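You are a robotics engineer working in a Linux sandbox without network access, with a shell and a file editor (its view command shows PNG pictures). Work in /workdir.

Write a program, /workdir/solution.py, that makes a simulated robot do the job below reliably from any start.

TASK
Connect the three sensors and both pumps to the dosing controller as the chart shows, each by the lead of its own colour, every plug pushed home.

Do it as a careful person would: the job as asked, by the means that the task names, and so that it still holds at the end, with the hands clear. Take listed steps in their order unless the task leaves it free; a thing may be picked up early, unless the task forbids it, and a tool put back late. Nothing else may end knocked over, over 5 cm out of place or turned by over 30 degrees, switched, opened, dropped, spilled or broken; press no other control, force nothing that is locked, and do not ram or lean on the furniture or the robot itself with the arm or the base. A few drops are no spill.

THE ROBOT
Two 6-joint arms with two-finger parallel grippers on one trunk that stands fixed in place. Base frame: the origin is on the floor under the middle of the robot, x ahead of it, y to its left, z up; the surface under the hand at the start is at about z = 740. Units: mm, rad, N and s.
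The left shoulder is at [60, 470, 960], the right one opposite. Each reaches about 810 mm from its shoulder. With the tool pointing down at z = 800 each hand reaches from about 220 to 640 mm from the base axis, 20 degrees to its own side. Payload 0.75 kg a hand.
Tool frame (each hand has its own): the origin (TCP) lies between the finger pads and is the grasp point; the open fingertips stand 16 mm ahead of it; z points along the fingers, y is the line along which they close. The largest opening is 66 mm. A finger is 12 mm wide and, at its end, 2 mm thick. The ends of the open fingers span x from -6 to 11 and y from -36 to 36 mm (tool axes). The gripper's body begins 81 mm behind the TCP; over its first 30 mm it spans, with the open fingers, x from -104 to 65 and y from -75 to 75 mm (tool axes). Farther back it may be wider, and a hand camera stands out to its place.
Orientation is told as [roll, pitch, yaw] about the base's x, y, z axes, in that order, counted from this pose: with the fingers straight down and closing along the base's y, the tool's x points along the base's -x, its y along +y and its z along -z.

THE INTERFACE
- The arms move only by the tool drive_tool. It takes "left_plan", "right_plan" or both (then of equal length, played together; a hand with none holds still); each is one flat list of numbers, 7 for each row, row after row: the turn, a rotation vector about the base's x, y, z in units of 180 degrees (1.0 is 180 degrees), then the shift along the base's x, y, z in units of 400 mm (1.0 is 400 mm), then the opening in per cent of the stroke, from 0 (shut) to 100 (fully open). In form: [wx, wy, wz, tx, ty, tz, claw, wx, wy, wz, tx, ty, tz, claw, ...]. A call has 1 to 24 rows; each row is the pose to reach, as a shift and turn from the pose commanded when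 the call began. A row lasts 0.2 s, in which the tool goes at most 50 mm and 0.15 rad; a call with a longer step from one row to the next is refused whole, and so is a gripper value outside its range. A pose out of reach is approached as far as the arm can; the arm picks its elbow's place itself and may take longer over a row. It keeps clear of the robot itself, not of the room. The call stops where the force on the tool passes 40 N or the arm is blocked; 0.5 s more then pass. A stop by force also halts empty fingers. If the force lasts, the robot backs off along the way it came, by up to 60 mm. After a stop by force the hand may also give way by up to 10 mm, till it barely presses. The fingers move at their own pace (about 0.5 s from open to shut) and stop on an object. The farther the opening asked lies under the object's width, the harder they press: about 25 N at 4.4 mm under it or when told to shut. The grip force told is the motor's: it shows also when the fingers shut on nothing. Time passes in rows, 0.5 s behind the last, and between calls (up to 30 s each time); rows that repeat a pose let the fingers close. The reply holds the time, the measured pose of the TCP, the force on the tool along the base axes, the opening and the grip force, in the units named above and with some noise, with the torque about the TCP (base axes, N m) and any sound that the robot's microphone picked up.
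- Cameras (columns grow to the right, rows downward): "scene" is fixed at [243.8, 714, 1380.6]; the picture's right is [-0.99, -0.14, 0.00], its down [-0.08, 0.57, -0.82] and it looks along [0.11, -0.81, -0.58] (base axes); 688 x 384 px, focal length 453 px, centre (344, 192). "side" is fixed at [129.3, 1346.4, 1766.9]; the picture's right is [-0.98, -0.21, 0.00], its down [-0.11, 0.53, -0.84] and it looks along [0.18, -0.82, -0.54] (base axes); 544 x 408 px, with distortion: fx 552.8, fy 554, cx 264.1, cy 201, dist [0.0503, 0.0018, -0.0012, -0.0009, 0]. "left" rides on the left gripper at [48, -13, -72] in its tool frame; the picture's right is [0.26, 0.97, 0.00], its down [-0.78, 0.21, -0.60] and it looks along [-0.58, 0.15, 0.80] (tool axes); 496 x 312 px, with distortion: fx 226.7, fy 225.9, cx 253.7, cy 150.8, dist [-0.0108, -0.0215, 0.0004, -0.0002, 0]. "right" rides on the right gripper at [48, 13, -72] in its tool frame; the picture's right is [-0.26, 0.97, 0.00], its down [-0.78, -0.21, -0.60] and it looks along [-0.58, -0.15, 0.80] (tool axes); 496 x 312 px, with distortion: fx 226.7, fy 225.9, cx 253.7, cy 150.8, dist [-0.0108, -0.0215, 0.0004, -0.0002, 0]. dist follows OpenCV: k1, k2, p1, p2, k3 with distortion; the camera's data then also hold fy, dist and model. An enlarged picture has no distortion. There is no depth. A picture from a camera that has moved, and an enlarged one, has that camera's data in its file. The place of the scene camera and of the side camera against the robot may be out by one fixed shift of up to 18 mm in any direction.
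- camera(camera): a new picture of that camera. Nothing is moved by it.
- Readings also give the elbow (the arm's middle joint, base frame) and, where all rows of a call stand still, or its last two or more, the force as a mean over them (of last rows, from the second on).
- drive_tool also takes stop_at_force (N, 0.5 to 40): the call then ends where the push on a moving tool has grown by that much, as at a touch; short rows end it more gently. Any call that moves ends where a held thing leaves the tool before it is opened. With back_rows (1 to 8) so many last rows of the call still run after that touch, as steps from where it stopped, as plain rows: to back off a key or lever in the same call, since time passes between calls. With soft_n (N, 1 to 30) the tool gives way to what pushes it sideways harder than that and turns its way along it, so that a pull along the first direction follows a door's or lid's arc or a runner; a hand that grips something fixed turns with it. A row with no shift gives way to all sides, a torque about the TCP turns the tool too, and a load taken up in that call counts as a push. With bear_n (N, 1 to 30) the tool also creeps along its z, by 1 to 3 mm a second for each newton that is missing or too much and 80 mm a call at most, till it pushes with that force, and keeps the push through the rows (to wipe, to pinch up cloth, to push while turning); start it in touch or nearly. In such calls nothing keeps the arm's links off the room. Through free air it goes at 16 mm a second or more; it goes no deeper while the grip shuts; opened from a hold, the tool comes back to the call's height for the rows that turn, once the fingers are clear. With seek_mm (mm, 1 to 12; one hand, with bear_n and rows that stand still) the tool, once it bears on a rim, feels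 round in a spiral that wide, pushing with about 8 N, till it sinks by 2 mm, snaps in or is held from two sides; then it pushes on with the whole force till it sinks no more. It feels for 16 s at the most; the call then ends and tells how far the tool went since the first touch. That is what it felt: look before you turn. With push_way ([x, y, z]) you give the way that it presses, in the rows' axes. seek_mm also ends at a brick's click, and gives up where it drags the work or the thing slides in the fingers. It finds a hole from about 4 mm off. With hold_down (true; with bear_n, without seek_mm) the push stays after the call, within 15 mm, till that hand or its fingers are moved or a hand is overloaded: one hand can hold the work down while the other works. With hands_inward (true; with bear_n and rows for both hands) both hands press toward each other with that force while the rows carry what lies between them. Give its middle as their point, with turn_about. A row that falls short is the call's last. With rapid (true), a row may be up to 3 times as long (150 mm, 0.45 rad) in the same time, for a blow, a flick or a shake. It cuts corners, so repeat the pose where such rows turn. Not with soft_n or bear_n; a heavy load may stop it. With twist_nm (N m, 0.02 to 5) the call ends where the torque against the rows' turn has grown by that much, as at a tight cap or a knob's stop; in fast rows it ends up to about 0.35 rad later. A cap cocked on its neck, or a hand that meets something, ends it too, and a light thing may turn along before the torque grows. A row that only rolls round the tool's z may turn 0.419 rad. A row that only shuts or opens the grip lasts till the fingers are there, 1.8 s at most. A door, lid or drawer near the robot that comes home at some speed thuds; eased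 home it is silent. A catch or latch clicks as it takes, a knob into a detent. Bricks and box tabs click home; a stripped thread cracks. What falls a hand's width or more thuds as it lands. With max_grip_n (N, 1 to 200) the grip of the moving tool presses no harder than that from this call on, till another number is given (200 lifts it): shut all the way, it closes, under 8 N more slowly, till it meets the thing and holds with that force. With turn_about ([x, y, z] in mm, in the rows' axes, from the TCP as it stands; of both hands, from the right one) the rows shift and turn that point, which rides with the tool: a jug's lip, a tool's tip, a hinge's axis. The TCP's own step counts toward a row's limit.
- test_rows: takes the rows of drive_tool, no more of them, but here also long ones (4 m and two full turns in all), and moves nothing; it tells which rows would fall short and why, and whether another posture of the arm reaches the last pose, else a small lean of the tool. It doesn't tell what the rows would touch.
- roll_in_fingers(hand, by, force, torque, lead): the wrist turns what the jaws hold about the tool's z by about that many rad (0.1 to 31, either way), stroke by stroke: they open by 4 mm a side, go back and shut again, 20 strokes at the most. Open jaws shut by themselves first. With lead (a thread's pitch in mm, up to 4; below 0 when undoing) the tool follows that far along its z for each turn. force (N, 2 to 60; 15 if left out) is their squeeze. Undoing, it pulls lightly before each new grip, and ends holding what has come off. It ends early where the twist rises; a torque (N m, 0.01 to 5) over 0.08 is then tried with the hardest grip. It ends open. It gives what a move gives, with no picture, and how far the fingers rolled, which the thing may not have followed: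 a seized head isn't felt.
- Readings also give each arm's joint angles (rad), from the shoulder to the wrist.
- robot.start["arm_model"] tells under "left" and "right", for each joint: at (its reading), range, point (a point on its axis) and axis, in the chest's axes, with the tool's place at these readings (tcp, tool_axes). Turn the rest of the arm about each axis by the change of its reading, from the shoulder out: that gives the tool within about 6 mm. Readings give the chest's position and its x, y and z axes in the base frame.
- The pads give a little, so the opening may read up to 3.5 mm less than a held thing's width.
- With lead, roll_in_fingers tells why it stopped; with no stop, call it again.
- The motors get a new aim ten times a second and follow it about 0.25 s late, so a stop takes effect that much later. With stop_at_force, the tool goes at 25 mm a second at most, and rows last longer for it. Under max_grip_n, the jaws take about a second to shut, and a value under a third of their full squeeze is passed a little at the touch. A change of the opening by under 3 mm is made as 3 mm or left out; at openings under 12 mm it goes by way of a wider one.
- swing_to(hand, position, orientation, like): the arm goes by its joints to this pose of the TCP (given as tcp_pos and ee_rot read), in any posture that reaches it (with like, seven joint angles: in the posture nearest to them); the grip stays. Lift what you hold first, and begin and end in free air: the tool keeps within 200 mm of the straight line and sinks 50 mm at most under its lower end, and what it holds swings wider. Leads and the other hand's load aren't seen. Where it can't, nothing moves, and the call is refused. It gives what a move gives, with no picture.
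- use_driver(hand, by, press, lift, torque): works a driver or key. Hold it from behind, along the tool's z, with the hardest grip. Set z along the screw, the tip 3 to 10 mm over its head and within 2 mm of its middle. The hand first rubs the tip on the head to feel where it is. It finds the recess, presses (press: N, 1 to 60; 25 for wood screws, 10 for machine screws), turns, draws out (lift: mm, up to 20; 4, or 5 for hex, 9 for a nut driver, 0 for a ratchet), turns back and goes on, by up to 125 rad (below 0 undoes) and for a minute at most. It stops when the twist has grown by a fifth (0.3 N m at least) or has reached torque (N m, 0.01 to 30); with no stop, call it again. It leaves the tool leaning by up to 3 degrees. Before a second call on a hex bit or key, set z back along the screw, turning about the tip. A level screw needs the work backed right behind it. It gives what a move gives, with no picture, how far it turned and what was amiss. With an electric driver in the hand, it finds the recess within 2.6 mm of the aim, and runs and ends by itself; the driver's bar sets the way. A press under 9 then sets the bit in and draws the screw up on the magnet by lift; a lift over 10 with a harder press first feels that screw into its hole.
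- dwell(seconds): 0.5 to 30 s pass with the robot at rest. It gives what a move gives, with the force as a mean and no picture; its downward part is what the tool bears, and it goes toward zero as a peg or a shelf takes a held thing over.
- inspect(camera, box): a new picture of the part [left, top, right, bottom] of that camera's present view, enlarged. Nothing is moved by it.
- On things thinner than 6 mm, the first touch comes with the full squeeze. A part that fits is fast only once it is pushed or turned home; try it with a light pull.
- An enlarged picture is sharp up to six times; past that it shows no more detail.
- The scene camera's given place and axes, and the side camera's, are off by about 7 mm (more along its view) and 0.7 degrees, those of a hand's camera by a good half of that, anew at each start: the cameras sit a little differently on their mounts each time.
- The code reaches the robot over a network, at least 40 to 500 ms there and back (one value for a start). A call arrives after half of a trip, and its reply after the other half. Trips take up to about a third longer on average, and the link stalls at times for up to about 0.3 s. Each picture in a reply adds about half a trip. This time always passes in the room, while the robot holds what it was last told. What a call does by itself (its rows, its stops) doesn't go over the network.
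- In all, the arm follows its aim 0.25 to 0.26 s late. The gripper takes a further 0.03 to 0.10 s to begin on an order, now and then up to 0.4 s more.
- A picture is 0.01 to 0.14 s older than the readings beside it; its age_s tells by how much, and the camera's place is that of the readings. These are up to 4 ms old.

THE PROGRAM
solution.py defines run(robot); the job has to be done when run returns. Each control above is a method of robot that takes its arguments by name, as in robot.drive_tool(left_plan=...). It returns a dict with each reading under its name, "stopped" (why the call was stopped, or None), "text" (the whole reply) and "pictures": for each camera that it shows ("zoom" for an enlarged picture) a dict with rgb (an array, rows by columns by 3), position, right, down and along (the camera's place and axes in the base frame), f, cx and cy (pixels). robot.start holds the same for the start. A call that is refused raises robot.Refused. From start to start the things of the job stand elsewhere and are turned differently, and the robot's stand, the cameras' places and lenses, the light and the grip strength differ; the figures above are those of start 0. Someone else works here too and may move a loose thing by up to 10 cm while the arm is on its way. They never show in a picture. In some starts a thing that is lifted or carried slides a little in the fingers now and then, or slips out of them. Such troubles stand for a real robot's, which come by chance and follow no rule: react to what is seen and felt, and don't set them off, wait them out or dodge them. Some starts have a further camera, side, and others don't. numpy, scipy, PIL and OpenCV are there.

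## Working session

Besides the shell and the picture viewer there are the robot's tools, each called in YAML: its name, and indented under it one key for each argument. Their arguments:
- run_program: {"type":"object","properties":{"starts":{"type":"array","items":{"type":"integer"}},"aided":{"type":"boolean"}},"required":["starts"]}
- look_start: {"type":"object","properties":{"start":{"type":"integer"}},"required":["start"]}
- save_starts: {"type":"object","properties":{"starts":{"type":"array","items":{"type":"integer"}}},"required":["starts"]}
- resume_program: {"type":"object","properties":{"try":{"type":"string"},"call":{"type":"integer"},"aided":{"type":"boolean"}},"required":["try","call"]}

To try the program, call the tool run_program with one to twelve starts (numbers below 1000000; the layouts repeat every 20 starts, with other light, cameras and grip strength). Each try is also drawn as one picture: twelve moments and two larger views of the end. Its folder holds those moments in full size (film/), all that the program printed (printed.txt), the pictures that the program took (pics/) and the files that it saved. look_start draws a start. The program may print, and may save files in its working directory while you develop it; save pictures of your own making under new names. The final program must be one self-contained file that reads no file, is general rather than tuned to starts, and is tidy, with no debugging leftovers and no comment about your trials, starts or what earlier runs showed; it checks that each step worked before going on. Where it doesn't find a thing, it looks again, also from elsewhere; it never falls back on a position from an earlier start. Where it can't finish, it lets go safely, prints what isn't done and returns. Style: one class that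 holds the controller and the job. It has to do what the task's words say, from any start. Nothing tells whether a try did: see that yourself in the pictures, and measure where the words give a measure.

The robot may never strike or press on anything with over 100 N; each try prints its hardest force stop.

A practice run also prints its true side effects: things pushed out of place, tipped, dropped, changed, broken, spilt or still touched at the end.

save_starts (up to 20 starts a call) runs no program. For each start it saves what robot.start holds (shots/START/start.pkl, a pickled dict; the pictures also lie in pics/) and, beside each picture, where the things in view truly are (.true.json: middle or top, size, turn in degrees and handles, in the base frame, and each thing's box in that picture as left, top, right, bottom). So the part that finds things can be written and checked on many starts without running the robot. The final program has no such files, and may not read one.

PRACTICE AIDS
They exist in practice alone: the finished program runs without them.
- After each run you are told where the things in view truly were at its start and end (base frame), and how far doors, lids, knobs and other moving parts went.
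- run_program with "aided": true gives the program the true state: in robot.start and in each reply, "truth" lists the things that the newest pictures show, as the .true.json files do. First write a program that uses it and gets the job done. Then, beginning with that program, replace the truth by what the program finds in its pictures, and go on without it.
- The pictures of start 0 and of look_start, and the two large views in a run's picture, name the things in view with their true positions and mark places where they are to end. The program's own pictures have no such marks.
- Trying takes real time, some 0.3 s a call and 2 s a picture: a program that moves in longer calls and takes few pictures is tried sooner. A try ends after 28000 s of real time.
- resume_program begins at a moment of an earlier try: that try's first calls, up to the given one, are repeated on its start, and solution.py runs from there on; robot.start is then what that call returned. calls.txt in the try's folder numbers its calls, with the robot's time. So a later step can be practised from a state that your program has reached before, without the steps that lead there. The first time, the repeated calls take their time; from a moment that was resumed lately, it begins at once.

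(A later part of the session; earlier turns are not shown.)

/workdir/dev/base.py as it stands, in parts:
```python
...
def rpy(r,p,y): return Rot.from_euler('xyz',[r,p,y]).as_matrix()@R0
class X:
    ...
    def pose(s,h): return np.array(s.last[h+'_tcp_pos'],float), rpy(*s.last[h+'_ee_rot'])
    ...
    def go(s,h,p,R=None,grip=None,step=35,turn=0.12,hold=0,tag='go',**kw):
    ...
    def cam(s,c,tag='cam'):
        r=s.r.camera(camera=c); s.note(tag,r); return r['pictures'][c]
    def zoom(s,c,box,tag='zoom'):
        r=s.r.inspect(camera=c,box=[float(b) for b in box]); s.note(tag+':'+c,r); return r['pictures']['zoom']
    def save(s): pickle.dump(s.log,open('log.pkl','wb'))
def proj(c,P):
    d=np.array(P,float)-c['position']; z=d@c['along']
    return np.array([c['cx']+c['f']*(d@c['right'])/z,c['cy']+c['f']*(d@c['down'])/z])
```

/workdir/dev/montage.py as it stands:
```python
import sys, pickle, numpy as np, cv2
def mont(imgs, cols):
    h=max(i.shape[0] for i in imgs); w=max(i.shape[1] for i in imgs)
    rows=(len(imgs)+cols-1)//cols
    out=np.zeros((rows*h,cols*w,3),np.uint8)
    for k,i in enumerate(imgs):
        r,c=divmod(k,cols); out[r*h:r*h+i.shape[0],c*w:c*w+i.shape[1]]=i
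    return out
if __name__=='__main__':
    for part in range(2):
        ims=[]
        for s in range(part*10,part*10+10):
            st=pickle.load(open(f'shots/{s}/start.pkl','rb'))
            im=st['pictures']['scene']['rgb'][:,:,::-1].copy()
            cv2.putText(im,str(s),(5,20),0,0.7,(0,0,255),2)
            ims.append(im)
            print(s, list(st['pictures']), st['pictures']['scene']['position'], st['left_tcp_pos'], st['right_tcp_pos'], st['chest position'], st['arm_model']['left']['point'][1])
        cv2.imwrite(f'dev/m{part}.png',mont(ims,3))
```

run_program:
  starts: [0]
  aided: true

```text
start 0: the program ran to its end; ended at 95 s after 79 calls; force stops 0; side effects: none; picture: runs/003_start0/film.png
truly, at the start (base frame, mm): blue lead middle [322.0, 122.0, 744.0]; blue plug middle [255.0, -3.0, 747.0], turned 136.0 degrees; blue plug middle [294.0, -11.0, 747.0], turned -164.0 degrees; yellow lead middle [344.0, 140.0, 745.0]; yellow plug middle [347.0, 0.0, 747.0], turned -61.0 degrees; yellow plug middle [385.0, 7.0, 747.0], turned -67.0 degrees; green lead middle [400.0, 178.0, 745.0]; green plug middle [438.0, 44.0, 747.0], turned 14.0 degrees; green plug middle [477.0, 61.0, 747.0], turned 26.0 degrees; purple lead middle [377.0, -227.0, 743.0]; purple plug middle [314.0, -103.0, 747.0], turned 117.0 degrees; purple plug middle [353.0, -94.0, 747.0], turned -50.0 degrees; red lead middle [438.0, -288.0, 744.0]; red plug middle [439.0, -151.0, 747.0], turned -129.0 degrees; red plug middle [478.0, -157.0, 747.0], turned 177.0 degrees
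truly, at the end (base frame, mm): blue lead middle [322.0, 122.0, 744.0]; blue plug middle [255.0, -3.0, 747.0], turned 136.0 degrees; blue plug middle [294.0, -11.0, 747.0], turned -164.0 degrees; yellow lead middle [344.0, 140.0, 745.0]; yellow plug middle [347.0, 0.0, 747.0], turned -61.0 degrees; yellow plug middle [385.0, 7.0, 747.0], turned -67.0 degrees; green lead middle [400.0, 178.0, 745.0]; green plug middle [438.0, 44.0, 747.0], turned 14.0 degrees; green plug middle [477.0, 61.0, 747.0], turned 26.0 degrees; purple lead middle [377.0, -227.0, 743.0]; purple plug middle [314.0, -103.0, 747.0], turned 117.0 degrees; purple plug middle [353.0, -94.0, 747.0], turned -50.0 degrees; red lead middle [438.0, -288.0, 744.0]; red plug middle [439.0, -151.0, 747.0], turned -129.0 degrees; red plug middle [478.0, -157.0, 747.0], turned 177.0 degrees; lead chart middle [777.0, -103.0, 873.0], turned -99.0 degrees
30. 833.] err [-2.6  3.4 -4.1] rot [ 0.19  0.4  -0.16] F [6.1, -5.2, -3.1] w 66.1 0.0
step2 left t 59.7 cmd [440. 230. 834.] err [-3.3  3.8 -5.7] rot [ 0.14  0.57 -0.19] F [4.7, -3.3, -5.1] w 66.1 0.1
step2 left t 60.9 cmd [440. 230. 836.] err [-4.   4.2 -7.9] rot [ 0.34  0.8  -0.23] F [4.9, -4.3, -5.9] w 66.1 0.1
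step2 left t 62.1 cmd [440. 230. 838.] err [ -4.8   5.  -10.2] rot [ 0.58  1.09 -0.19] F [4.9, -3.4, -6.6] w 66.1 0.1
step2 left t 63.3 cmd [440. 230. 837.] err [-4.9  4.9 -8.7] rot [ 0.58  1.09 -0.3 ] F [5.6, -4.5, -5.5] w 66.1 0.0
step2 left t 64.5 cmd [440. 230. 836.] err [-4.8  5.  -7.4] rot [ 0.58  0.97 -0.3 ] F [3.8, -2.5, -4.3] w 66.1 0.0
step2 left t 65.6 cmd [440. 230. 835.] err [-4.7  4.9 -6.2] rot [ 0.67  0.85 -0.35] F [1.0, -0.6, -3.0] w 66.1 0.0
step2 left t 66.8 cmd [440. 230. 834.] err [-3.7  5.  -4.3] rot [ 0.57  0.68 -0.42] F [0.9, -2.8, -2.4] w 66.1 0.0
step2 left t 68.0 cmd [440. 230. 832.] err [-2.9  4.9 -2. ] rot [ 0.33  0.34 -0.06] F [1.0, -1.8, -0.3] w 66.1 0.2
step2 left t 69.2 cmd [440. 230. 830.] err [-2.4  4.4  0.4] rot [ 0.14  0.17 -0.08] F [0.2, -0.9, 1.2] w 66.1 0.2
step2 left t 70.4 cmd [440. 230. 828.] err [-1.3  3.2  3.4] rot [-0.14 -0.23  0.02] F [1.9, -1.3, 3.0] w 66.1 0.0
step2 left t 71.6 cmd [440. 230. 826.] err [-1.   2.6  5.5] rot [-0.33 -0.4   0.  ] F [1.0, -0.4, 4.3] w 66.1 0.0
step2 left t 72.8 cmd [440. 230. 824.] err [-0.8  2.   5.9] rot [-0.42 -0.52 -0.12] F [0.8, -1.1, 4.4] w 66.1 0.3
step2 left t 74.0 cmd [440. 230. 826.] err [-1.8  2.1  3.4] rot [-0.42 -0.23 -0.06] F [-0.4, 1.3, 1.1] w 66.1 0.1
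step2 left t 75.2 cmd [440. 230. 828.] err [-2.4  2.2  0.9] rot [-0.33  0.   -0.23] F [0.7, 0.6, 0.2] w 66.1 0.0
step2 left t 76.3 cmd [440. 230. 830.] err [-3.4  2.3 -1.8] rot [-0.19  0.29 -0.42] F [2.0, -2.6, -2.8] w 66.1 0.1
go left t 78.5 cmd [420.  50. 860.] err [-4.   5.6  0.8] rot [-0.09 -0.11 -0.24] F [-6.8, 12.4, 1.1] w 66.1 0.1
go left t 81.4 cmd [420.  50. 860.] err [-3.5  4.3  0.9] rot [-0.   -0.11 -0.29] F [-2.8, 4.5, 3.1] w 13.3 0.0
go left t 83.5 cmd [420.  50. 860.] err [-3.5  4.1  0.8] rot [-0.09 -0.11 -0.24] F [-2.3, 5.3, 2.1] w 0.0 18.6
go left t 87.3 cmd [350. 250. 950.] err [ 1.5  1.  -2.9] rot [ 0.22  0.11 -0.33] F [8.4, -8.3, -1.3] w 66.1 0.1
go right t 89.6 cmd [ 420. -200.  860.] err [-4.2 -5.1  4.3] rot [0.43 0.29 0.29] F [-6.1, -6.4, 3.1] w 66.1 0.1
go right t 93.0 cmd [420. -60. 860.] err [ 0.  -3.9 -0.1] rot [0.57 0.   0.5 ] F [-7.0, -12.8, 1.5] w 66.1 0.0
wall 86.62299704551697
```

```bash
cd /workdir; ls runs/003_start0 runs/003_start0/pics; head -45 runs/003_start0/printed.txt | cut -c1-150; cat > dev/show.py <<'EOF'
import sys,glob,cv2
sys.path.insert(0,'/workdir/dev')
from montage import mont
run=sys.argv[1]; cols=int(sys.argv[2]); ids=sys.argv[3:]
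fs=[]
for i in ids:
    if '-' in i:
        a,b=i.split('-')
        for k in range(int(a),int(b)+1): fs+=sorted(glob.glob(f'/workdir/runs/{run}*/pics/{k:03d}_*.png'))
    else: fs+=sorted(glob.glob(f'/workdir/runs/{run}*/pics/{int(i):03d}_*.png'))
ims=[]
for f in fs:
    im=cv2.imread(f)
    if im.shape[1]!=496: im=cv2.resize(im,(496,int(496*im.shape[0]/im.shape[1])),interpolation=cv2.INTER_AREA)
    cv2.putText(im,f.split('/')[-1][:-4],(3,14),0,0.45,(0,255,255),1); ims.append(im)
cv2.imwrite('/workdir/dev/m.png',mont(ims,cols))
EOF
python3 dev/show.py 003 4 1-90
```

```text
runs/003_start0:
calls.txt
film
film.png
log.pkl
pics
printed.txt
solution.py

runs/003_start0/pics:
000_left.json
000_left.png
000_right.json
000_right.png
000_scene.json
000_scene.png
000_side.json
000_side.png
003_left.json
003_left.png
005_zoom.json
005_zoom.png
007_left.json
007_left.png
008_zoom.json
008_zoom.png
009_zoom.json
009_zoom.png
010_scene.json
010_scene.png
078_left.json
078_left.png
079_zoom.json
079_zoom.png
082_left.json
082_left.png
084_left.json
084_left.png
085_scene.json
085_scene.png
088_right.json
088_right.png
090_zoom.json
090_zoom.png
092_right.json
092_right.png
093_zoom.json
093_zoom.png
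go right t 2.2 cmd [ 300. -300. 1000.] err [-2.1  6.   2.5] rot [-0.    0.4   0.23] F [7.8, 5.3, 3.0] w 66.1 0.1
go left t 4.8 cmd [400. 230. 860.] err [-1.9 -1.9 11.2] rot [-0.75 -0.35  0.05] F [0.7, -2.5, 5.2] w 66.1 0.0
go left t 7.9 cmd [470. 230. 800.] err [-11.    4.6   2.7] rot [ 0.    0.06 -0.29] F [-8.2, 6.6, 4.4] w 66.1 0.1
go left t 12.1 cmd [440. 230. 830.] err [-5.8  2.2 -8.7] rot [ 0.34  0.8  -0.29] F [8.0, -5.8, -7.5] w 66.1 0.1
step0 left t 13.3 cmd [441. 230. 830.] err [-7.8  2.5 -8.3] rot [ 0.48  0.86 -0.31] F [3.6, -2.3, -6.7] w 66.1 0.0
step0 left t 14.5 cmd [442. 230. 830.] err [-8.4  3.4 -8.2] rot [ 0.58  0.97 -0.3 ] F [-0.4, -0.7, -5.3] w 66.1 0.0
step0 left t 15.7 cmd [443. 230. 830.] err [-8.1  5.2 -8.2] rot [ 0.77  0.97 -0.29] F [-1.7, -0.1, -5.4] w 66.1 0.2
step0 left t 16.9 cmd [444. 230. 830.] err [-7.8  5.2 -7.5] rot [ 0.67  0.97 -0.24] F [-3.6, 2.3, -3.6] w 66.1 0.1
step0 left t 18.1 cmd [446. 230. 830.] err [-6.7  5.5 -5.5] rot [ 0.57  0.68 -0.25] F [-4.9, 2.9, -0.9] w 66.1 0.1
step0 left t 19.3 cmd [448. 230. 830.] err [-5.5  4.8 -3.5] rot [ 0.24  0.4  -0.13] F [-6.0, 4.6, 1.0] w 66.1 0.0
step0 left t 20.5 cmd [447. 230. 830.] err [-4.2  4.5 -3.3] rot [ 0.24  0.4  -0.13] F [-2.9, 0.8, -0.9] w 66.1 0.1
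step0 left t 21.6 cmd [446. 230. 830.] err [-3.1  4.5 -3.2] rot [ 0.24  0.4  -0.13] F [0.9, -0.3, -1.7] w 66.1 0.1
step0 left t 22.8 cmd [445. 230. 830.] err [-2.7  3.6 -3.1] rot [ 0.14  0.4  -0.19] F [5.3, -2.8, -2.5] w 66.1 0.1
step0 left t 24.0 cmd [444. 230. 830.] err [-2.6  4.  -3.8] rot [ 0.24  0.46 -0.24] F [6.0, -5.0, -3.3] w 66.1 0.1
step0 left t 25.2 cmd [442. 230. 830.] err [-1.4  3.2 -3.9] rot [ 0.24  0.51 -0.41] F [6.4, -4.8, -2.7] w 66.1 0.0
step0 left t 26.4 cmd [440. 230. 830.] err [-1.4  3.  -4.8] rot [ 0.24  0.57 -0.24] F [7.7, -5.2, -4.1] w 66.1 0.0
step0 left t 27.6 cmd [438. 230. 830.] err [-1.5  2.6 -5.7] rot [ 0.24  0.69 -0.36] F [8.7, -6.1, -5.4] w 66.1 0.1
step0 left t 28.8 cmd [436. 230. 830.] err [-2.3  4.  -7.3] rot [ 0.48  0.91 -0.25] F [10.1, -6.8, -6.0] w 66.1 0.0
step0 left t 30.0 cmd [434. 230. 830.] err [-3.   4.2 -6.9] rot [ 0.48  0.91 -0.37] F [9.4, -6.1, -6.7] w 66.1 0.1
step0 left t 31.2 cmd [436. 230. 830.] err [-5.   4.3 -6.8] rot [ 0.48  0.8  -0.25] F [1.7, -0.9, -4.9] w 66.1 0.0
step0 left t 32.4 cmd [438. 230. 830.] err [-6.8  4.3 -6.6] rot [ 0.48  0.86 -0.31] F [-3.0, 1.3, -3.8] w 66.1 0.1
step0 left t 33.5 cmd [440. 230. 830.] err [-6.7  5.  -5.4] rot [ 0.53  0.8  -0.28] F [-4.9, 3.7, -2.4] w 66.1 0.1
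step1 left t 34.7 cmd [440. 231. 830.] err [-6.   3.9 -4.9] rot [ 0.48  0.69 -0.19] F [0.0, -1.3, -3.0] w 66.1 0.0
step1 left t 35.9 cmd [440. 232. 830.] err [-5.   3.9 -4.5] rot [ 0.48  0.57 -0.31] F [1.4, -3.1, -2.6] w 66.1 0.1
step1 left t 37.1 cmd [440. 233. 830.] err [-4.6  3.3 -4.4] rot [ 0.48  0.57 -0.19] F [2.1, -3.9, -2.8] w 66.1 0.1
step1 left t 38.3 cmd [440. 234. 830.] err [-4.1  2.7 -4.6] rot [ 0.48  0.51 -0.37] F [6.6, -7.2, -3.9] w 66.1 0.0
step1 left t 39.5 cmd [440. 236. 830.] err [-3.2  1.9 -4.6] rot [ 0.43  0.46 -0.17] F [6.9, -7.9, -2.6] w 66.1 0.1
step1 left t 40.7 cmd [440. 238. 830.] err [-4.   2.6 -6.1] rot [ 0.53  0.74 -0.05] F [7.2, -7.7, -5.0] w 66.1 0.1
step1 left t 41.9 cmd [440. 237. 830.] err [-4.1  3.8 -6.1] rot [ 0.53  0.74 -0.05] F [7.1, -7.5, -4.5] w 66.1 0.1
step1 left t 43.1 cmd [440. 236. 830.] err [-4.2  4.9 -6.1] rot [ 0.53  0.74 -0.05] F [2.7, -3.0, -4.1] w 66.1 0.1
step1 left t 44.2 cmd [440. 235. 830.] err [-5.1  4.9 -5.9] rot [ 0.43  0.74 -0.23] F [1.3, -0.6, -3.6] w 66.1 0.1
step1 left t 45.4 cmd [440. 234. 830.] err [-5.2  5.4 -5.6] rot [ 0.43  0.74 -0.28] F [-0.4, 2.5, -3.1] w 66.1 0.0
step1 left t 46.6 cmd [440. 232. 830.] err [-4.2  6.3 -4.8] rot [ 0.24  0.57 -0.24] F [-4.6, 5.5, -1.8] w 66.1 0.0
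step1 left t 47.8 cmd [440. 230. 830.] err [-3.7  6.3 -3.5] rot [ 0.1   0.46 -0.22] F [-5.0, 5.9, -0.7] w 66.1 0.1
step1 left t 49.0 cmd [440. 228. 830.] err [-3.3  6.5 -2.3] rot [ 0.    0.46 -0.23] F [-4.5, 6.2, -0.3] w 66.1 0.0
step1 left t 50.2 cmd [440. 226. 830.] err [-3.9  5.9 -1.2] rot [ 0.1   0.29 -0.45] F [-5.4, 7.1, 1.2] w 66.1 0.1
step1 left t 51.4 cmd [440. 224. 830.] err [-4.   6.6 -0.7] rot [ 0.1   0.29 -0.45] F [-7.0, 6.6, -0.1] w 66.1 0.0
step1 left t 52.6 cmd [440. 226. 830.] err [-3.8  4.4 -0.5] rot [ 0.    0.29 -0.4 ] F [-3.3, 2.5, 0.2] w 66.1 0.0
step1 left t 53.8 cmd [440. 228. 830.] err [-3.4  2.9 -0.4] rot [ 0.    0.17 -0.29] F [-0.9, 0.4, 0.7] w 66.1 0.0
step1 left t 54.9 cmd [440. 230. 830.] err [-1.6  3.1 -0.5] rot [ 0.09  0.06 -0.16] F [2.9, -4.6, -0.6] w 66.1 0.1
step2 left t 56.1 cmd [440. 230. 831.] err [-1.9  3.3 -1.7] rot [ 0.1   0.17 -0.22] F [3.6, -4.0, -2.0] w 66.1 0.1
step2 left t 57.3 cmd [440. 230. 832.] err [-2.2  3.2 -2.9] rot [ 0.1   0.29 -0.22] F [4.3, -3.6, -2.2] w 66.1 0.0
step2 left t 58.5 cmd [440. 230. 833.] err [-2.6  3.4 -4.1] rot [ 0.19  0.4  -0.16] F [6.1, -5.2, -3.1] w 66.1 0.0
step2 left t 59.7 cmd [440. 230. 834.] err [-3.3  3.8 -5.7] rot [ 0.14  0.57 -0.19] F [4.7, -3.3, -5.1] w 66.1 0.1
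step2 left t 60.9 cmd [440. 230. 836.] err [-4.   4.2 -7.9] rot [ 0.34  0.8  -0.23] F [4.9, -4.3, -5.9] w 66.1 0.1
```

View /workdir/dev/m.png

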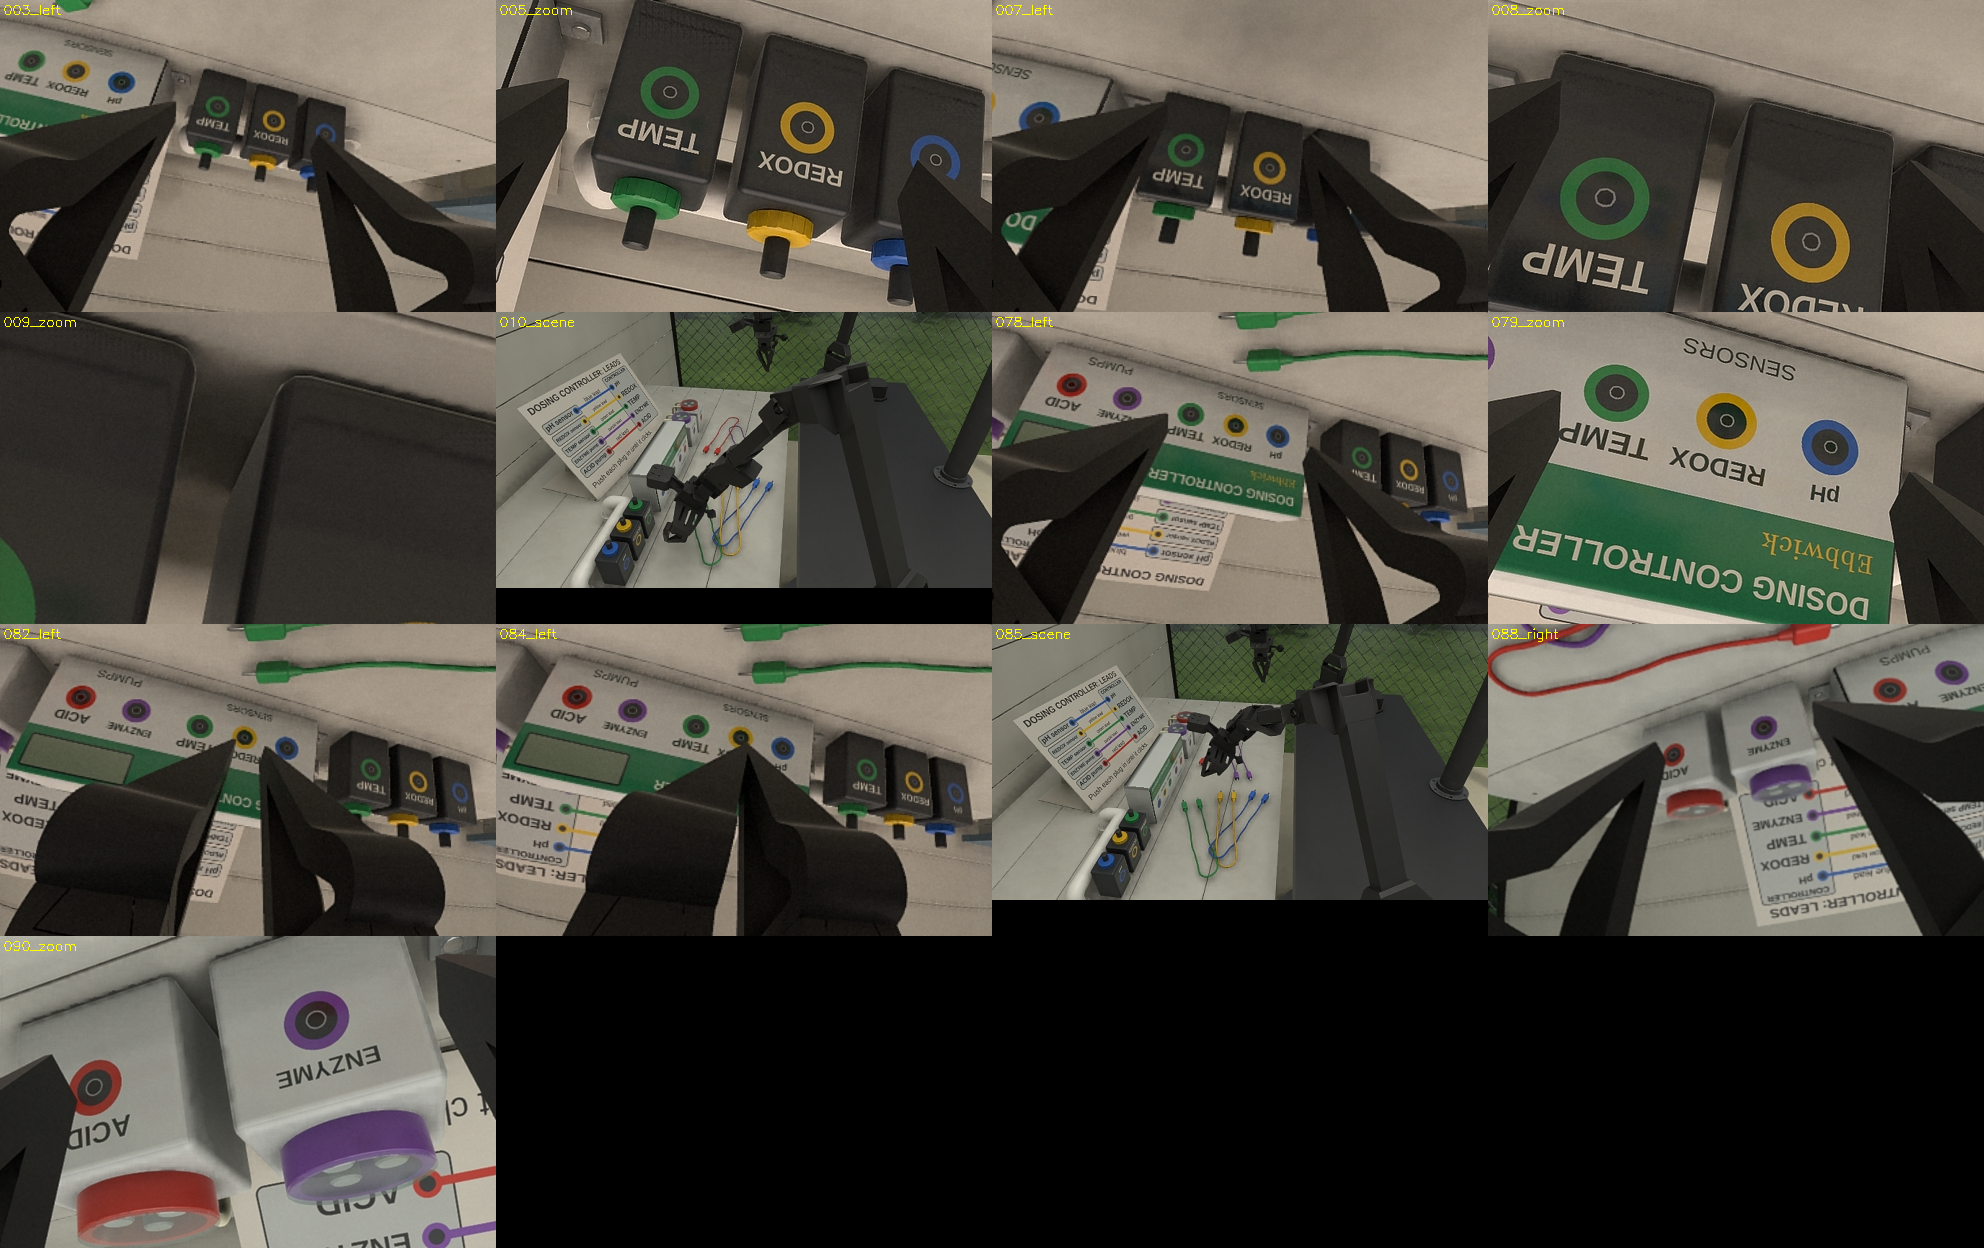

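```bash
cd /workdir; cat > dev/kin.py <<'EOF'
import numpy as np
from scipy.spatial.transform import Rotation as Rot
J=[0,1,3,4,5,6]
class Arm:
    def __init__(s,m,chest):
        s.at=np.array(m['at'])[J]; s.pt=np.array(m['point'])[J]+chest; s.ax=np.array(m['axis'])[J]
        s.ax/=np.linalg.norm(s.ax,axis=1)[:,None]
        s.rng=np.array(m['range'])[J]; s.tcp=np.array(m['tcp'])+chest; s.R=Rot.from_matrix(np.array(m['tool_axes']).T).as_matrix()
    def fk(s,q,jac=False):
        R=np.eye(3); t=np.zeros(3); A=[];P=[]
        for i in range(6):
            A.append(R@s.ax[i]); P.append(R@s.pt[i]+t)
            Ri=Rot.from_rotvec(s.ax[i]*(q[i]-s.at[i])).as_matrix()
            t=t+R@(s.pt[i]-Ri@s.pt[i]); R=R@Ri
        p=R@s.tcp+t
        if jac:
            A=np.array(A);P=np.array(P)
            return p,R@s.R,np.vstack([np.cross(A,p-P).T,A.T])
        return p,R@s.R
    def ik(s,p,R,q):
        q=np.array(q,float)
        for _ in range(50):
            p1,R1,Jm=s.fk(q,True)
            e=np.r_[p-p1,Rot.from_matrix(R@R1.T).as_rotvec()*200]
            if np.linalg.norm(e)<1e-3: break
            Jm[3:]*=200
            dq=np.linalg.solve(Jm.T@Jm+1*np.eye(6),Jm.T@e)
            q+=dq*min(1,0.4/np.abs(dq).max())
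        return q
EOF
python3 - <<'EOF'
import sys; sys.path.insert(0,'dev')
from kin import *; from base import *
np.set_printoptions(suppress=True,precision=1,linewidth=200)
L=pickle.load(open('runs/003_start0/log.pkl','rb'))
st=L[0][1]
A=Arm(st['arm_model']['left'],np.array(st['chest position']))
pq=None
for tag,r,cmd in L:
    if 'left_joint angles' not in r: continue
    q=np.array(r['left_joint angles'])[J]
    p,R=A.fk(q)
    qc=A.ik(*cmd['left'],q)
    qm=A.ik(np.array(r['left_tcp_pos']),rpy(*r['left_ee_rot']),q)
    if pq is None: pq=qc;q0=qc
    if tag=='go': q0=qc
    print(tag,'fk err',(p-r['left_tcp_pos']),' qc',(qc-q0)*1000,' q',(qm-q0)*1000,'lag',(qm-qc)*1000)
    pq=qc
EOF
```

```text
start fk err [0.5 0.2 0.7]  qc [0. 0. 0. 0. 0. 0.]  q [0. 0. 0. 0. 0. 0.] lag [0. 0. 0. 0. 0. 0.]
go fk err [0.4 0.2 0.6]  qc [0. 0. 0. 0. 0. 0.]  q [-1.   1.2 -2.   1.6  2.   1.2] lag [-1.   1.2 -2.   1.6  2.   1.2]
go fk err [ 0.2 -0.1  0.4]  qc [0. 0. 0. 0. 0. 0.]  q [  6.1 -31.5  -0.5  31.3  12.3 -26.8] lag [  6.1 -31.5  -0.5  31.3  12.3 -26.8]
go fk err [0.3 0.2 0.3]  qc [0. 0. 0. 0. 0. 0.]  q [  7.5 -31.8  48.9 -32.9  -6.2  38.4] lag [  7.5 -31.8  48.9 -32.9  -6.2  38.4]
go fk err [-0.  -0.1  0.5]  qc [0. 0. 0. 0. 0. 0.]  q [  2.8  10.2  18.  -17.4 -11.7  21. ] lag [  2.8  10.2  18.  -17.4 -11.7  21. ]
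step0 fk err [-0.  -0.5  0.1]  qc [-1.9  1.7 -3.   2.3 -0.3 -4.1]  q [  4.5   7.6  20.2 -14.   -8.6  17.5] lag [  6.4   5.9  23.2 -16.2  -8.3  21.6]
step0 fk err [-0.1 -0.5 -0.2]  qc [-3.7  3.4 -6.1  4.6 -0.7 -8.2]  q [ 1.9  7.  19.5 -7.3 -8.1  8. ] lag [  5.6   3.7  25.6 -11.9  -7.5  16.2]
step0 fk err [0.3 0.2 0.6]  qc [ -5.5   5.1  -9.2   6.9  -1.  -12.3]  q [-3.1  7.4 18.9 -7.  -7.9  1.9] lag [  2.5   2.3  28.1 -13.9  -6.9  14.2]
step0 fk err [0.1 0.1 0.6]  qc [ -7.4   6.7 -12.2   9.2  -1.3 -16.4]  q [-5.9  7.4 15.2 -0.7 -8.4 -5.9] lag [  1.5   0.7  27.5 -10.   -7.1  10.6]
step0 fk err [-0.  -0.3  0.3]  qc [-11.   10.1 -18.4  13.9  -1.8 -24.7]  q [-11.4   6.5   9.4  -0.7  -9.2 -12. ] lag [ -0.4  -3.6  27.8 -14.7  -7.3  12.7]
step0 fk err [-0.1  0.1  0.2]  qc [-14.6  13.6 -24.6  18.7  -2.4 -33. ]  q [-15.8   6.7   1.6   0.8 -11.2 -14.9] lag [ -1.2  -6.9  26.3 -17.9  -8.9  18.1]
step0 fk err [ 0.1 -0.1  0.5]  qc [-12.8  11.8 -21.5  16.3  -2.1 -28.9]  q [-15.8   7.1  -0.2   3.3 -10.5 -17.6] lag [ -2.9  -4.8  21.4 -13.   -8.4  11.3]
step0 fk err [ 0.  -0.1  0.4]  qc [-11.   10.1 -18.4  13.9  -1.8 -24.7]  q [-15.9   7.   -0.5   4.  -10.4 -18.6] lag [-4.9 -3.1 17.9 -9.9 -8.5  6.2]
step0 fk err [0.6 0.4 0.4]  qc [ -9.2   8.4 -15.3  11.6  -1.6 -20.6]  q [-13.8   6.5  -0.    4.1 -11.1 -16.9] lag [-4.6 -2.  15.3 -7.4 -9.6  3.7]
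step0 fk err [-0.2  0.3  0. ]  qc [ -7.4   6.7 -12.2   9.2  -1.3 -16.4]  q [-12.9   6.4   3.    1.1 -11.4 -14. ] lag [ -5.5  -0.3  15.3  -8.1 -10.1   2.5]
step0 fk err [-0.6 -0.2 -0.2]  qc [-3.7  3.4 -6.1  4.6 -0.7 -8.2]  q [-10.8   6.    3.7   2.9 -12.  -16.2] lag [ -7.1   2.7   9.8  -1.7 -11.4  -8. ]
step0 fk err [-0.4 -0.1 -0.3]  qc [ 0. -0. -0. -0.  0.  0.]  q [ -6.3   5.8   8.2  -2.  -10.1  -4. ] lag [ -6.3   5.8   8.2  -2.  -10.1  -4. ]
step0 fk err [-0.3 -0.1  0.3]  qc [ 3.7 -3.3  6.1 -4.5  0.7  8.2]  q [ -2.6   4.9  13.3  -4.8 -11.4   1.5] lag [ -6.3   8.2   7.2  -0.3 -12.1  -6.7]
step0 fk err [-0.   0.7  0.4]  qc [ 7.5 -6.7 12.1 -9.   1.4 16.3]  q [ 0.4  3.7 21.6 -7.5 -9.2  8.1] lag [ -7.1  10.4   9.5   1.5 -10.6  -8.2]
step0 fk err [-0.4  0.2  0. ]  qc [ 11.3 -10.   18.1 -13.3   2.2  24.4]  q [  4.6  -2.4  30.7 -12.7  -9.5  15.8] lag [ -6.7   7.6  12.6   0.6 -11.7  -8.5]
step0 fk err [-0.1  0.3  0.1]  qc [ 7.5 -6.7 12.1 -9.   1.4 16.3]  q [  5.5  -2.5  31.4 -18.3  -8.1  23.5] lag [-2.   4.2 19.3 -9.3 -9.5  7.2]
step0 fk err [-0.4  0.3 -0.2]  qc [ 3.7 -3.3  6.1 -4.5  0.7  8.2]  q [  4.6  -2.9  30.5 -13.8  -8.6  17.4] lag [ 0.8  0.5 24.5 -9.3 -9.3  9.2]
step0 fk err [0.4 0.1 0.8]  qc [ 0. -0. -0. -0.  0.  0.]  q [-0.2 -3.3 25.7 -7.  -7.4  5.4] lag [-0.2 -3.3 25.7 -7.  -7.4  5.4]
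step1 fk err [ 0.  -0.1  0.6]  qc [-2.1 -1.5  2.7 -2.2 -1.8  0.8]  q [-0.6 -3.3 24.2 -8.9 -6.7  7.9] lag [ 1.5 -1.7 21.4 -6.7 -4.9  7.1]
step1 fk err [ 0.  -0.2  0.4]  qc [-4.2 -3.   5.5 -4.5 -3.6  1.5]  q [ -4.4  -4.4  25.4 -14.1  -9.9   7.7] lag [-0.3 -1.4 19.9 -9.6 -6.3  6.2]
step1 fk err [0.2 0.2 0.4]  qc [-6.2 -4.5  8.2 -6.7 -5.4  2.3]  q [ -5.6  -4.3  24.6 -12.9  -9.1   7.1] lag [ 0.7  0.2 16.5 -6.2 -3.7  4.8]
step1 fk err [ 0.1 -0.   0.4]  qc [-8.3 -6.  10.9 -9.  -7.2  3. ]  q [ -7.8  -4.   25.7 -18.1 -12.6   8. ] lag [ 0.6  2.  14.8 -9.1 -5.4  5. ]
step1 fk err [0.4 0.  0.5]  qc [-12.6  -9.   16.2 -13.5 -10.8   4.5]  q [-11.2  -3.9  26.1 -21.3 -13.5  11.6] lag [ 1.4  5.1  9.8 -7.8 -2.6  7.1]
step1 fk err [-0.1 -0.2  0.5]  qc [-16.8 -11.9  21.6 -18.1 -14.4   6. ]  q [-15.9  -4.5  32.1 -19.7 -16.5   9. ] lag [ 0.9  7.4 10.5 -1.6 -2.1  3. ]
step1 fk err [-0.6  0.1 -0.1]  qc [-14.7 -10.4  18.9 -15.8 -12.6   5.3]  q [-16.1  -5.   33.  -20.4 -16.9   9.6] lag [-1.4  5.5 14.  -4.6 -4.2  4.3]
step1 fk err [-0.5 -0.4 -0.1]  qc [-12.6  -9.   16.2 -13.5 -10.8   4.5]  q [-16.2  -5.3  33.5 -20.9 -17.   10.1] lag [-3.6  3.7 17.3 -7.4 -6.2  5.6]
step1 fk err [ 0.2  0.2 -0.3]  qc [-10.5  -7.5  13.6 -11.3  -9.    3.8]  q [-13.7  -6.8  35.2 -21.4 -18.8  11. ] lag [ -3.2   0.7  21.6 -10.2  -9.8   7.3]
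step1 fk err [-0.2 -0.  -0.6]  qc [-8.3 -6.  10.9 -9.  -7.2  3. ]  q [-12.6  -7.2  34.4 -19.1 -18.2   8.5] lag [ -4.3  -1.2  23.5 -10.1 -11.    5.5]
step1 fk err [-0.2  0.5  0.2]  qc [-4.2 -3.   5.5 -4.5 -3.6  1.5]  q [-12.2  -6.7  31.  -21.1 -18.7  12.1] lag [ -8.1  -3.6  25.5 -16.6 -15.1  10.6]
step1 fk err [-0.1 -0.5  0.5]  qc [-0. -0. -0.  0.  0. -0.]  q [ -9.1  -6.8  25.7 -15.8 -16.    9.6] lag [ -9.1  -6.8  25.7 -15.8 -16.    9.6]
step1 fk err [ 0.2 -0.2  0.7]  qc [ 4.1  3.  -5.5  4.5  3.6 -1.5]  q [ -6.7  -7.1  20.   -5.  -13.    0.5] lag [-10.8 -10.1  25.5  -9.4 -16.6   2. ]
step1 fk err [ 0.  -0.5  0.5]  qc [  8.2   6.1 -11.    8.9   7.2  -3. ]  q [ 0.5 -7.3 16.4 -4.9 -7.7  0.8] lag [ -7.7 -13.3  27.4 -13.8 -14.9   3.9]
step1 fk err [ 0.2 -0.   0.5]  qc [ 12.3   9.1 -16.6  13.3  10.8  -4.6]  q [ 3.4 -6.8 13.   0.4 -4.6 -2.7] lag [ -8.9 -15.9  29.5 -12.8 -15.4   1.9]
step1 fk err [ 0.2 -0.2 -0.1]  qc [  8.2   6.1 -11.    8.9   7.2  -3. ]  q [ 3.1 -6.9 12.2  1.9 -5.2 -3. ] lag [ -5.1 -13.   23.2  -6.9 -12.4   0.1]
step1 fk err [ 0.3  0.1 -0.2]  qc [ 4.1  3.  -5.5  4.5  3.6 -1.5]  q [ 2.4 -6.9 12.8 -3.7 -4.7  3.4] lag [-1.7 -9.9 18.3 -8.1 -8.3  4.9]
step1 fk err [ 0.  -0.2  0.1]  qc [ 0. -0. -0. -0.  0.  0.]  q [ -3.9  -6.1  13.1 -10.2  -6.1   5.2] lag [ -3.9  -6.1  13.1 -10.2  -6.1   5.2]
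step2 fk err [-0.4 -0.3 -0.3]  qc [-0.  -2.6 -0.4  5.1  1.6 -5.7]  q [-4.6 -6.6 13.8 -6.1 -7.3  0.3] lag [ -4.6  -4.1  14.2 -11.3  -8.8   6. ]
step2 fk err [-0.1 -0.4  0.6]  qc [ -0.   -5.1  -0.8  10.2   3.1 -11.4]  q [-4.4 -6.5 13.5 -1.1 -7.1 -4.2] lag [ -4.4  -1.4  14.3 -11.3 -10.2   7.2]
step2 fk err [-0.  -0.6  0.6]  qc [ -0.   -7.7  -1.2  15.3   4.7 -17. ]  q [-3.9 -6.4 13.1  4.  -4.8 -8.4] lag [ -3.9   1.3  14.4 -11.3  -9.5   8.6]
step2 fk err [-0.5 -0.   0.3]  qc [ -0.  -10.2  -1.7  20.3   6.3 -22.7]  q [ -4.8  -6.9  15.5   7.6  -7.3 -11.8] lag [ -4.8   3.3  17.1 -12.7 -13.6  10.9]
step2 fk err [-0.3 -0.   0.1]  qc [ -0.  -15.3  -2.6  30.3   9.5 -33.8]  q [ -4.5  -7.5  15.3  18.2  -4.5 -23.9] lag [ -4.5   7.8  17.9 -12.1 -14.1   9.9]
step2 fk err [-0.3 -0.2 -0.1]  qc [ -0.  -20.3  -3.5  40.2  12.8 -44.9]  q [ -4.6  -8.1  15.1  30.9  -0.3 -37.4] lag [ -4.6  12.2  18.7  -9.2 -13.1   7.5]
step2 fk err [-0.1 -0.3  0.2]  qc [ -0.  -17.8  -3.   35.2  11.2 -39.4]  q [ -4.7  -9.7  15.6  32.9  -0.8 -41.3] lag [ -4.7   8.1  18.6  -2.3 -12.   -2. ]
step2 fk err [-0.1 -0.4 -0. ]  qc [ -0.  -15.3  -2.6  30.3   9.5 -33.8]  q [ -4.5 -10.5  16.5  28.1  -0.8 -36.7] lag [ -4.5   4.8  19.1  -2.2 -10.3  -2.9]
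step2 fk err [ 0.2 -0.4  0.7]  qc [ -0.  -12.7  -2.1  25.3   7.9 -28.3]  q [ -3.4 -10.4  16.5  23.4   0.7 -33.3] lag [-3.4  2.3 18.6 -1.9 -7.2 -5. ]
step2 fk err [-0.2 -0.6  0.3]  qc [ -0.  -10.2  -1.7  20.3   6.3 -22.7]  q [ -5.4 -11.8  16.1  19.6  -1.5 -32.1] lag [-5.4 -1.6 17.8 -0.7 -7.8 -9.5]
step2 fk err [-0.2 -0.5  0.5]  qc [ -0.   -5.1  -0.8  10.2   3.1 -11.4]  q [ -4.9 -11.   16.6   4.   -1.7  -9.8] lag [-4.9 -5.9 17.4 -6.2 -4.8  1.6]
step2 fk err [-0.1 -0.2  0.5]  qc [ 0. -0.  0. -0.  0.  0.]  q [ -5.1 -11.3  16.7  -2.8  -4.5  -2.1] lag [ -5.1 -11.3  16.7  -2.8  -4.5  -2.1]
step2 fk err [-0.1  0.1  0.2]  qc [  0.    5.1   0.8 -10.3  -3.1  11.5]  q [ -3.8 -11.1  15.3 -16.9  -6.   15.3] lag [ -3.8 -16.3  14.5  -6.6  -2.9   3.8]
step2 fk err [0.3 0.1 0.7]  qc [  0.   10.3   1.5 -20.8  -6.1  23.1]  q [ -3.4 -10.8  15.9 -25.9  -8.9  25.7] lag [ -3.4 -21.1  14.4  -5.1  -2.8   2.6]
step2 fk err [-0.5 -0.1  0.5]  qc [  0.   15.5   2.2 -31.3  -9.   34.8]  q [ -2.9  -6.1  16.8 -41.  -13.8  40.9] lag [ -2.9 -21.6  14.6  -9.7  -4.8   6.1]
step2 fk err [-0.4  0.1 -0.4]  qc [  0.   10.3   1.5 -20.8  -6.1  23.1]  q [ -2.6  -6.6  17.3 -29.3 -13.4  31.5] lag [ -2.6 -16.9  15.8  -8.5  -7.4   8.4]
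step2 fk err [-0.3 -0.  -0.2]  qc [  0.    5.1   0.8 -10.3  -3.1  11.5]  q [ -3.   -6.6  17.5 -20.4 -14.3  20. ] lag [ -3.  -11.7  16.7 -10.1 -11.3   8.5]
step2 fk err [-0.1 -0.1 -0. ]  qc [ 0. -0. -0. -0.  0.  0.]  q [ -2.8  -6.6  18.2 -10.  -14.6   6.9] lag [ -2.8  -6.6  18.2 -10.  -14.6   6.9]
go fk err [ 0.  -0.   0.3]  qc [0. 0. 0. 0. 0. 0.]  q [  1.1 -23.9  41.9 -12.1 -17.1  15. ] lag [  1.1 -23.9  41.9 -12.1 -17.1  15. ]
go fk err [ 0.   0.3 -0. ]  qc [0. 0. 0. 0. 0. 0.]  q [  1.7 -19.5  33.5 -10.  -12.8  10.6] lag [  1.7 -19.5  33.5 -10.  -12.8  10.6]
go fk err [0.2 0.2 0.4]  qc [0. 0. 0. 0. 0. 0.]  q [  1.8 -19.3  33.4 -10.  -13.8  12.3] lag [  1.8 -19.3  33.4 -10.  -13.8  12.3]
go fk err [-0.3  0.1  0.1]  qc [0. 0. 0. 0. 0. 0.]  q [ -5.4   6.8   2.2  -0.   -7.2 -10. ] lag [ -5.4   6.8   2.2  -0.   -7.2 -10. ]
go fk err [-0.1  0.1  0.3]  qc [0. 0. 0. 0. 0. 0.]  q [ -9.2   2.7   5.8   3.5  -3.8 -13.9] lag [ -9.2   2.7   5.8   3.5  -3.8 -13.9]
go fk err [-0.3  0.3 -0.5]  qc [0. 0. 0. 0. 0. 0.]  q [ -9.3   0.4   8.2   3.5  -3.8 -14. ] lag [ -9.3   0.4   8.2   3.5  -3.8 -14. ]
```

```bash
cd /workdir; python3 - <<'EOF'
import sys; sys.path.insert(0,'dev')
from base import *
np.set_printoptions(suppress=True,precision=1,linewidth=200)
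L=pickle.load(open('runs/003_start0/log.pkl','rb'))
pics=[(t,c,p) for t,r,cmd in L for c,p in r['pictures'].items()]
for i,(t,c,p) in enumerate(pics): print(i,t,c,p['position'],p['f'],p['cx'],p['cy'])
def ray(c,u,v):
    d=c['along']+c['right']*(u-c['cx'])/c['f']+c['down']*(v-c['cy'])/c['f']; return c['position'],d/np.linalg.norm(d)
def tri(rs):
    A=sum(np.eye(3)-np.outer(d,d) for o,d in rs); b=sum((np.eye(3)-np.outer(d,d))@o for o,d in rs)
    X=np.linalg.solve(A,b); return X,[np.linalg.norm(np.cross(X-o,d)).round(1) for o,d in rs]
P=[p for _,_,p in pics]
print('TEMP s',tri([ray(P[4],218,106),ray(P[6],193,149),ray(P[10],370,145)]))
print('REDOX s',tri([ray(P[4],273,120),ray(P[6],277,167),ray(P[10],417,156)]))
print('pH c',tri([ray(P[4],121,82),ray(P[6],47,117),ray(P[10],286,124)]))
print('TEMP c',tri([ray(P[4],31,61),ray(P[10],198,102)]))
EOF
cat > dev/e2.py <<'EOF'
def run(robot):
    x=X(robot); t0=time.time()
    def servo(h,p,R,n=3,**kw):
        x.go(h,p,R,**kw)
        for i in range(n):
            x.go(h,x.cmd[h][0]+(np.array(p)-x.pose(h)[0])*0.9,tag='servo')
    x.go('right',[330,-150,900],rpy(0,-0.9,1.3))
    d=np.array([0.38,-0.92,0]); yaw=np.arctan2(d[1],d[0]); c=np.array([438,44,747.])
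    R=rpy(0,-0.4,yaw)
    servo('left',c+[0,0,70],R,grip=55)
    x.cam('left'); x.cam('right')
    servo('left',c+[0,0,30],R)
    x.cam('left'); p=x.cam('right')
    u=proj(p,c+[0,0,20]); x.zoom('right',[u[0]-60,u[1]-40,u[0]+60,u[1]+40])
    sc=robot.start['pictures']['scene']; u=proj(sc,c+[0,0,20]); x.zoom('scene',[u[0]-57,u[1]-32,u[0]+57,u[1]+32])
    r=x.go('left',x.cmd['left'][0]+[0,0,-35],step=4,stop_at_force=8); print(r['text'])
    x.cam('left')
    x.zoom('scene',[u[0]-57,u[1]-32,u[0]+57,u[1]+32])
    r=x.go('left',x.cmd['left'][0],grip=0,hold=4); print(r['text'])
    x.cam('left'); x.zoom('scene',[u[0]-57,u[1]-32,u[0]+57,u[1]+32])
    r=x.go('left',x.cmd['left'][0]+[0,0,60]); print(r['text']); print(r['truth'])
    x.cam('left'); x.zoom('left',[168,70,328,170]); p=x.cam('right')
    u=proj(p,x.pose('left')[0]); x.zoom('right',[u[0]-60,u[1]-40,u[0]+60,u[1]+40])
    x.save(); print('wall',time.time()-t0)
EOF
cat dev/base.py dev/e2.py > solution.py
```

```text
0 start scene [ 243.8  714.  1380.6] 452.6 344.0 192.0
1 start right [ 233.1  -57.5 1121.6] 226.7 253.7 150.8
2 start left [ 269.5  145.  1159. ] 226.7 253.7 150.8
3 start side [ 129.3 1346.4 1766.9] 552.8 264.1 201.0
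4 cam left [318.  215.1 902. ] 226.7 253.7 150.8
5 zoom:left zoom [317.9 215.2 901.8] 555.7 262.1 200.0
6 cam left [379.9 220.8 834.8] 226.7 253.7 150.8
7 zoom:left zoom [380.1 220.7 834.8] 555.7 262.1 200.0
8 zoom:left zoom [380.3 220.6 834.9] 1350.1 278.7 304.2
9 cam scene [ 243.8  714.  1380.6] 452.6 344.0 192.0
10 cam left [336.1  41.2 893. ] 226.7 253.7 150.8
11 zoom:left zoom [336.2  41.  893.1] 555.7 262.1 200.0
12 cam left [336.2  40.8 893. ] 226.7 253.7 150.8
13 cam left [336.2  40.5 892.9] 226.7 253.7 150.8
14 cam scene [ 243.8  714.  1380.6] 452.6 344.0 192.0
15 cam right [ 335.3 -192.9  897.6] 226.7 253.7 150.8
16 zoom:right zoom [ 335.4 -192.7  897.7] 555.7 262.1 200.0
17 cam right [339.1 -51.4 892.8] 226.7 253.7 150.8
18 zoom:right zoom [339.1 -51.3 892.9] 555.7 262.1 200.0
TEMP s (array([540.4, 202.6, 784.1]), [np.float64(1.6), np.float64(1.0), np.float64(0.6)])
REDOX s (array([543.1, 266.2, 783.4]), [np.float64(1.3), np.float64(1.6), np.float64(0.6)])
pH c (array([541.6, 104. , 782.4]), [np.float64(1.3), np.float64(1.1), np.float64(0.2)])
TEMP c (array([552.6,  10.4, 775.8]), [np.float64(0.5), np.float64(0.5)])
```

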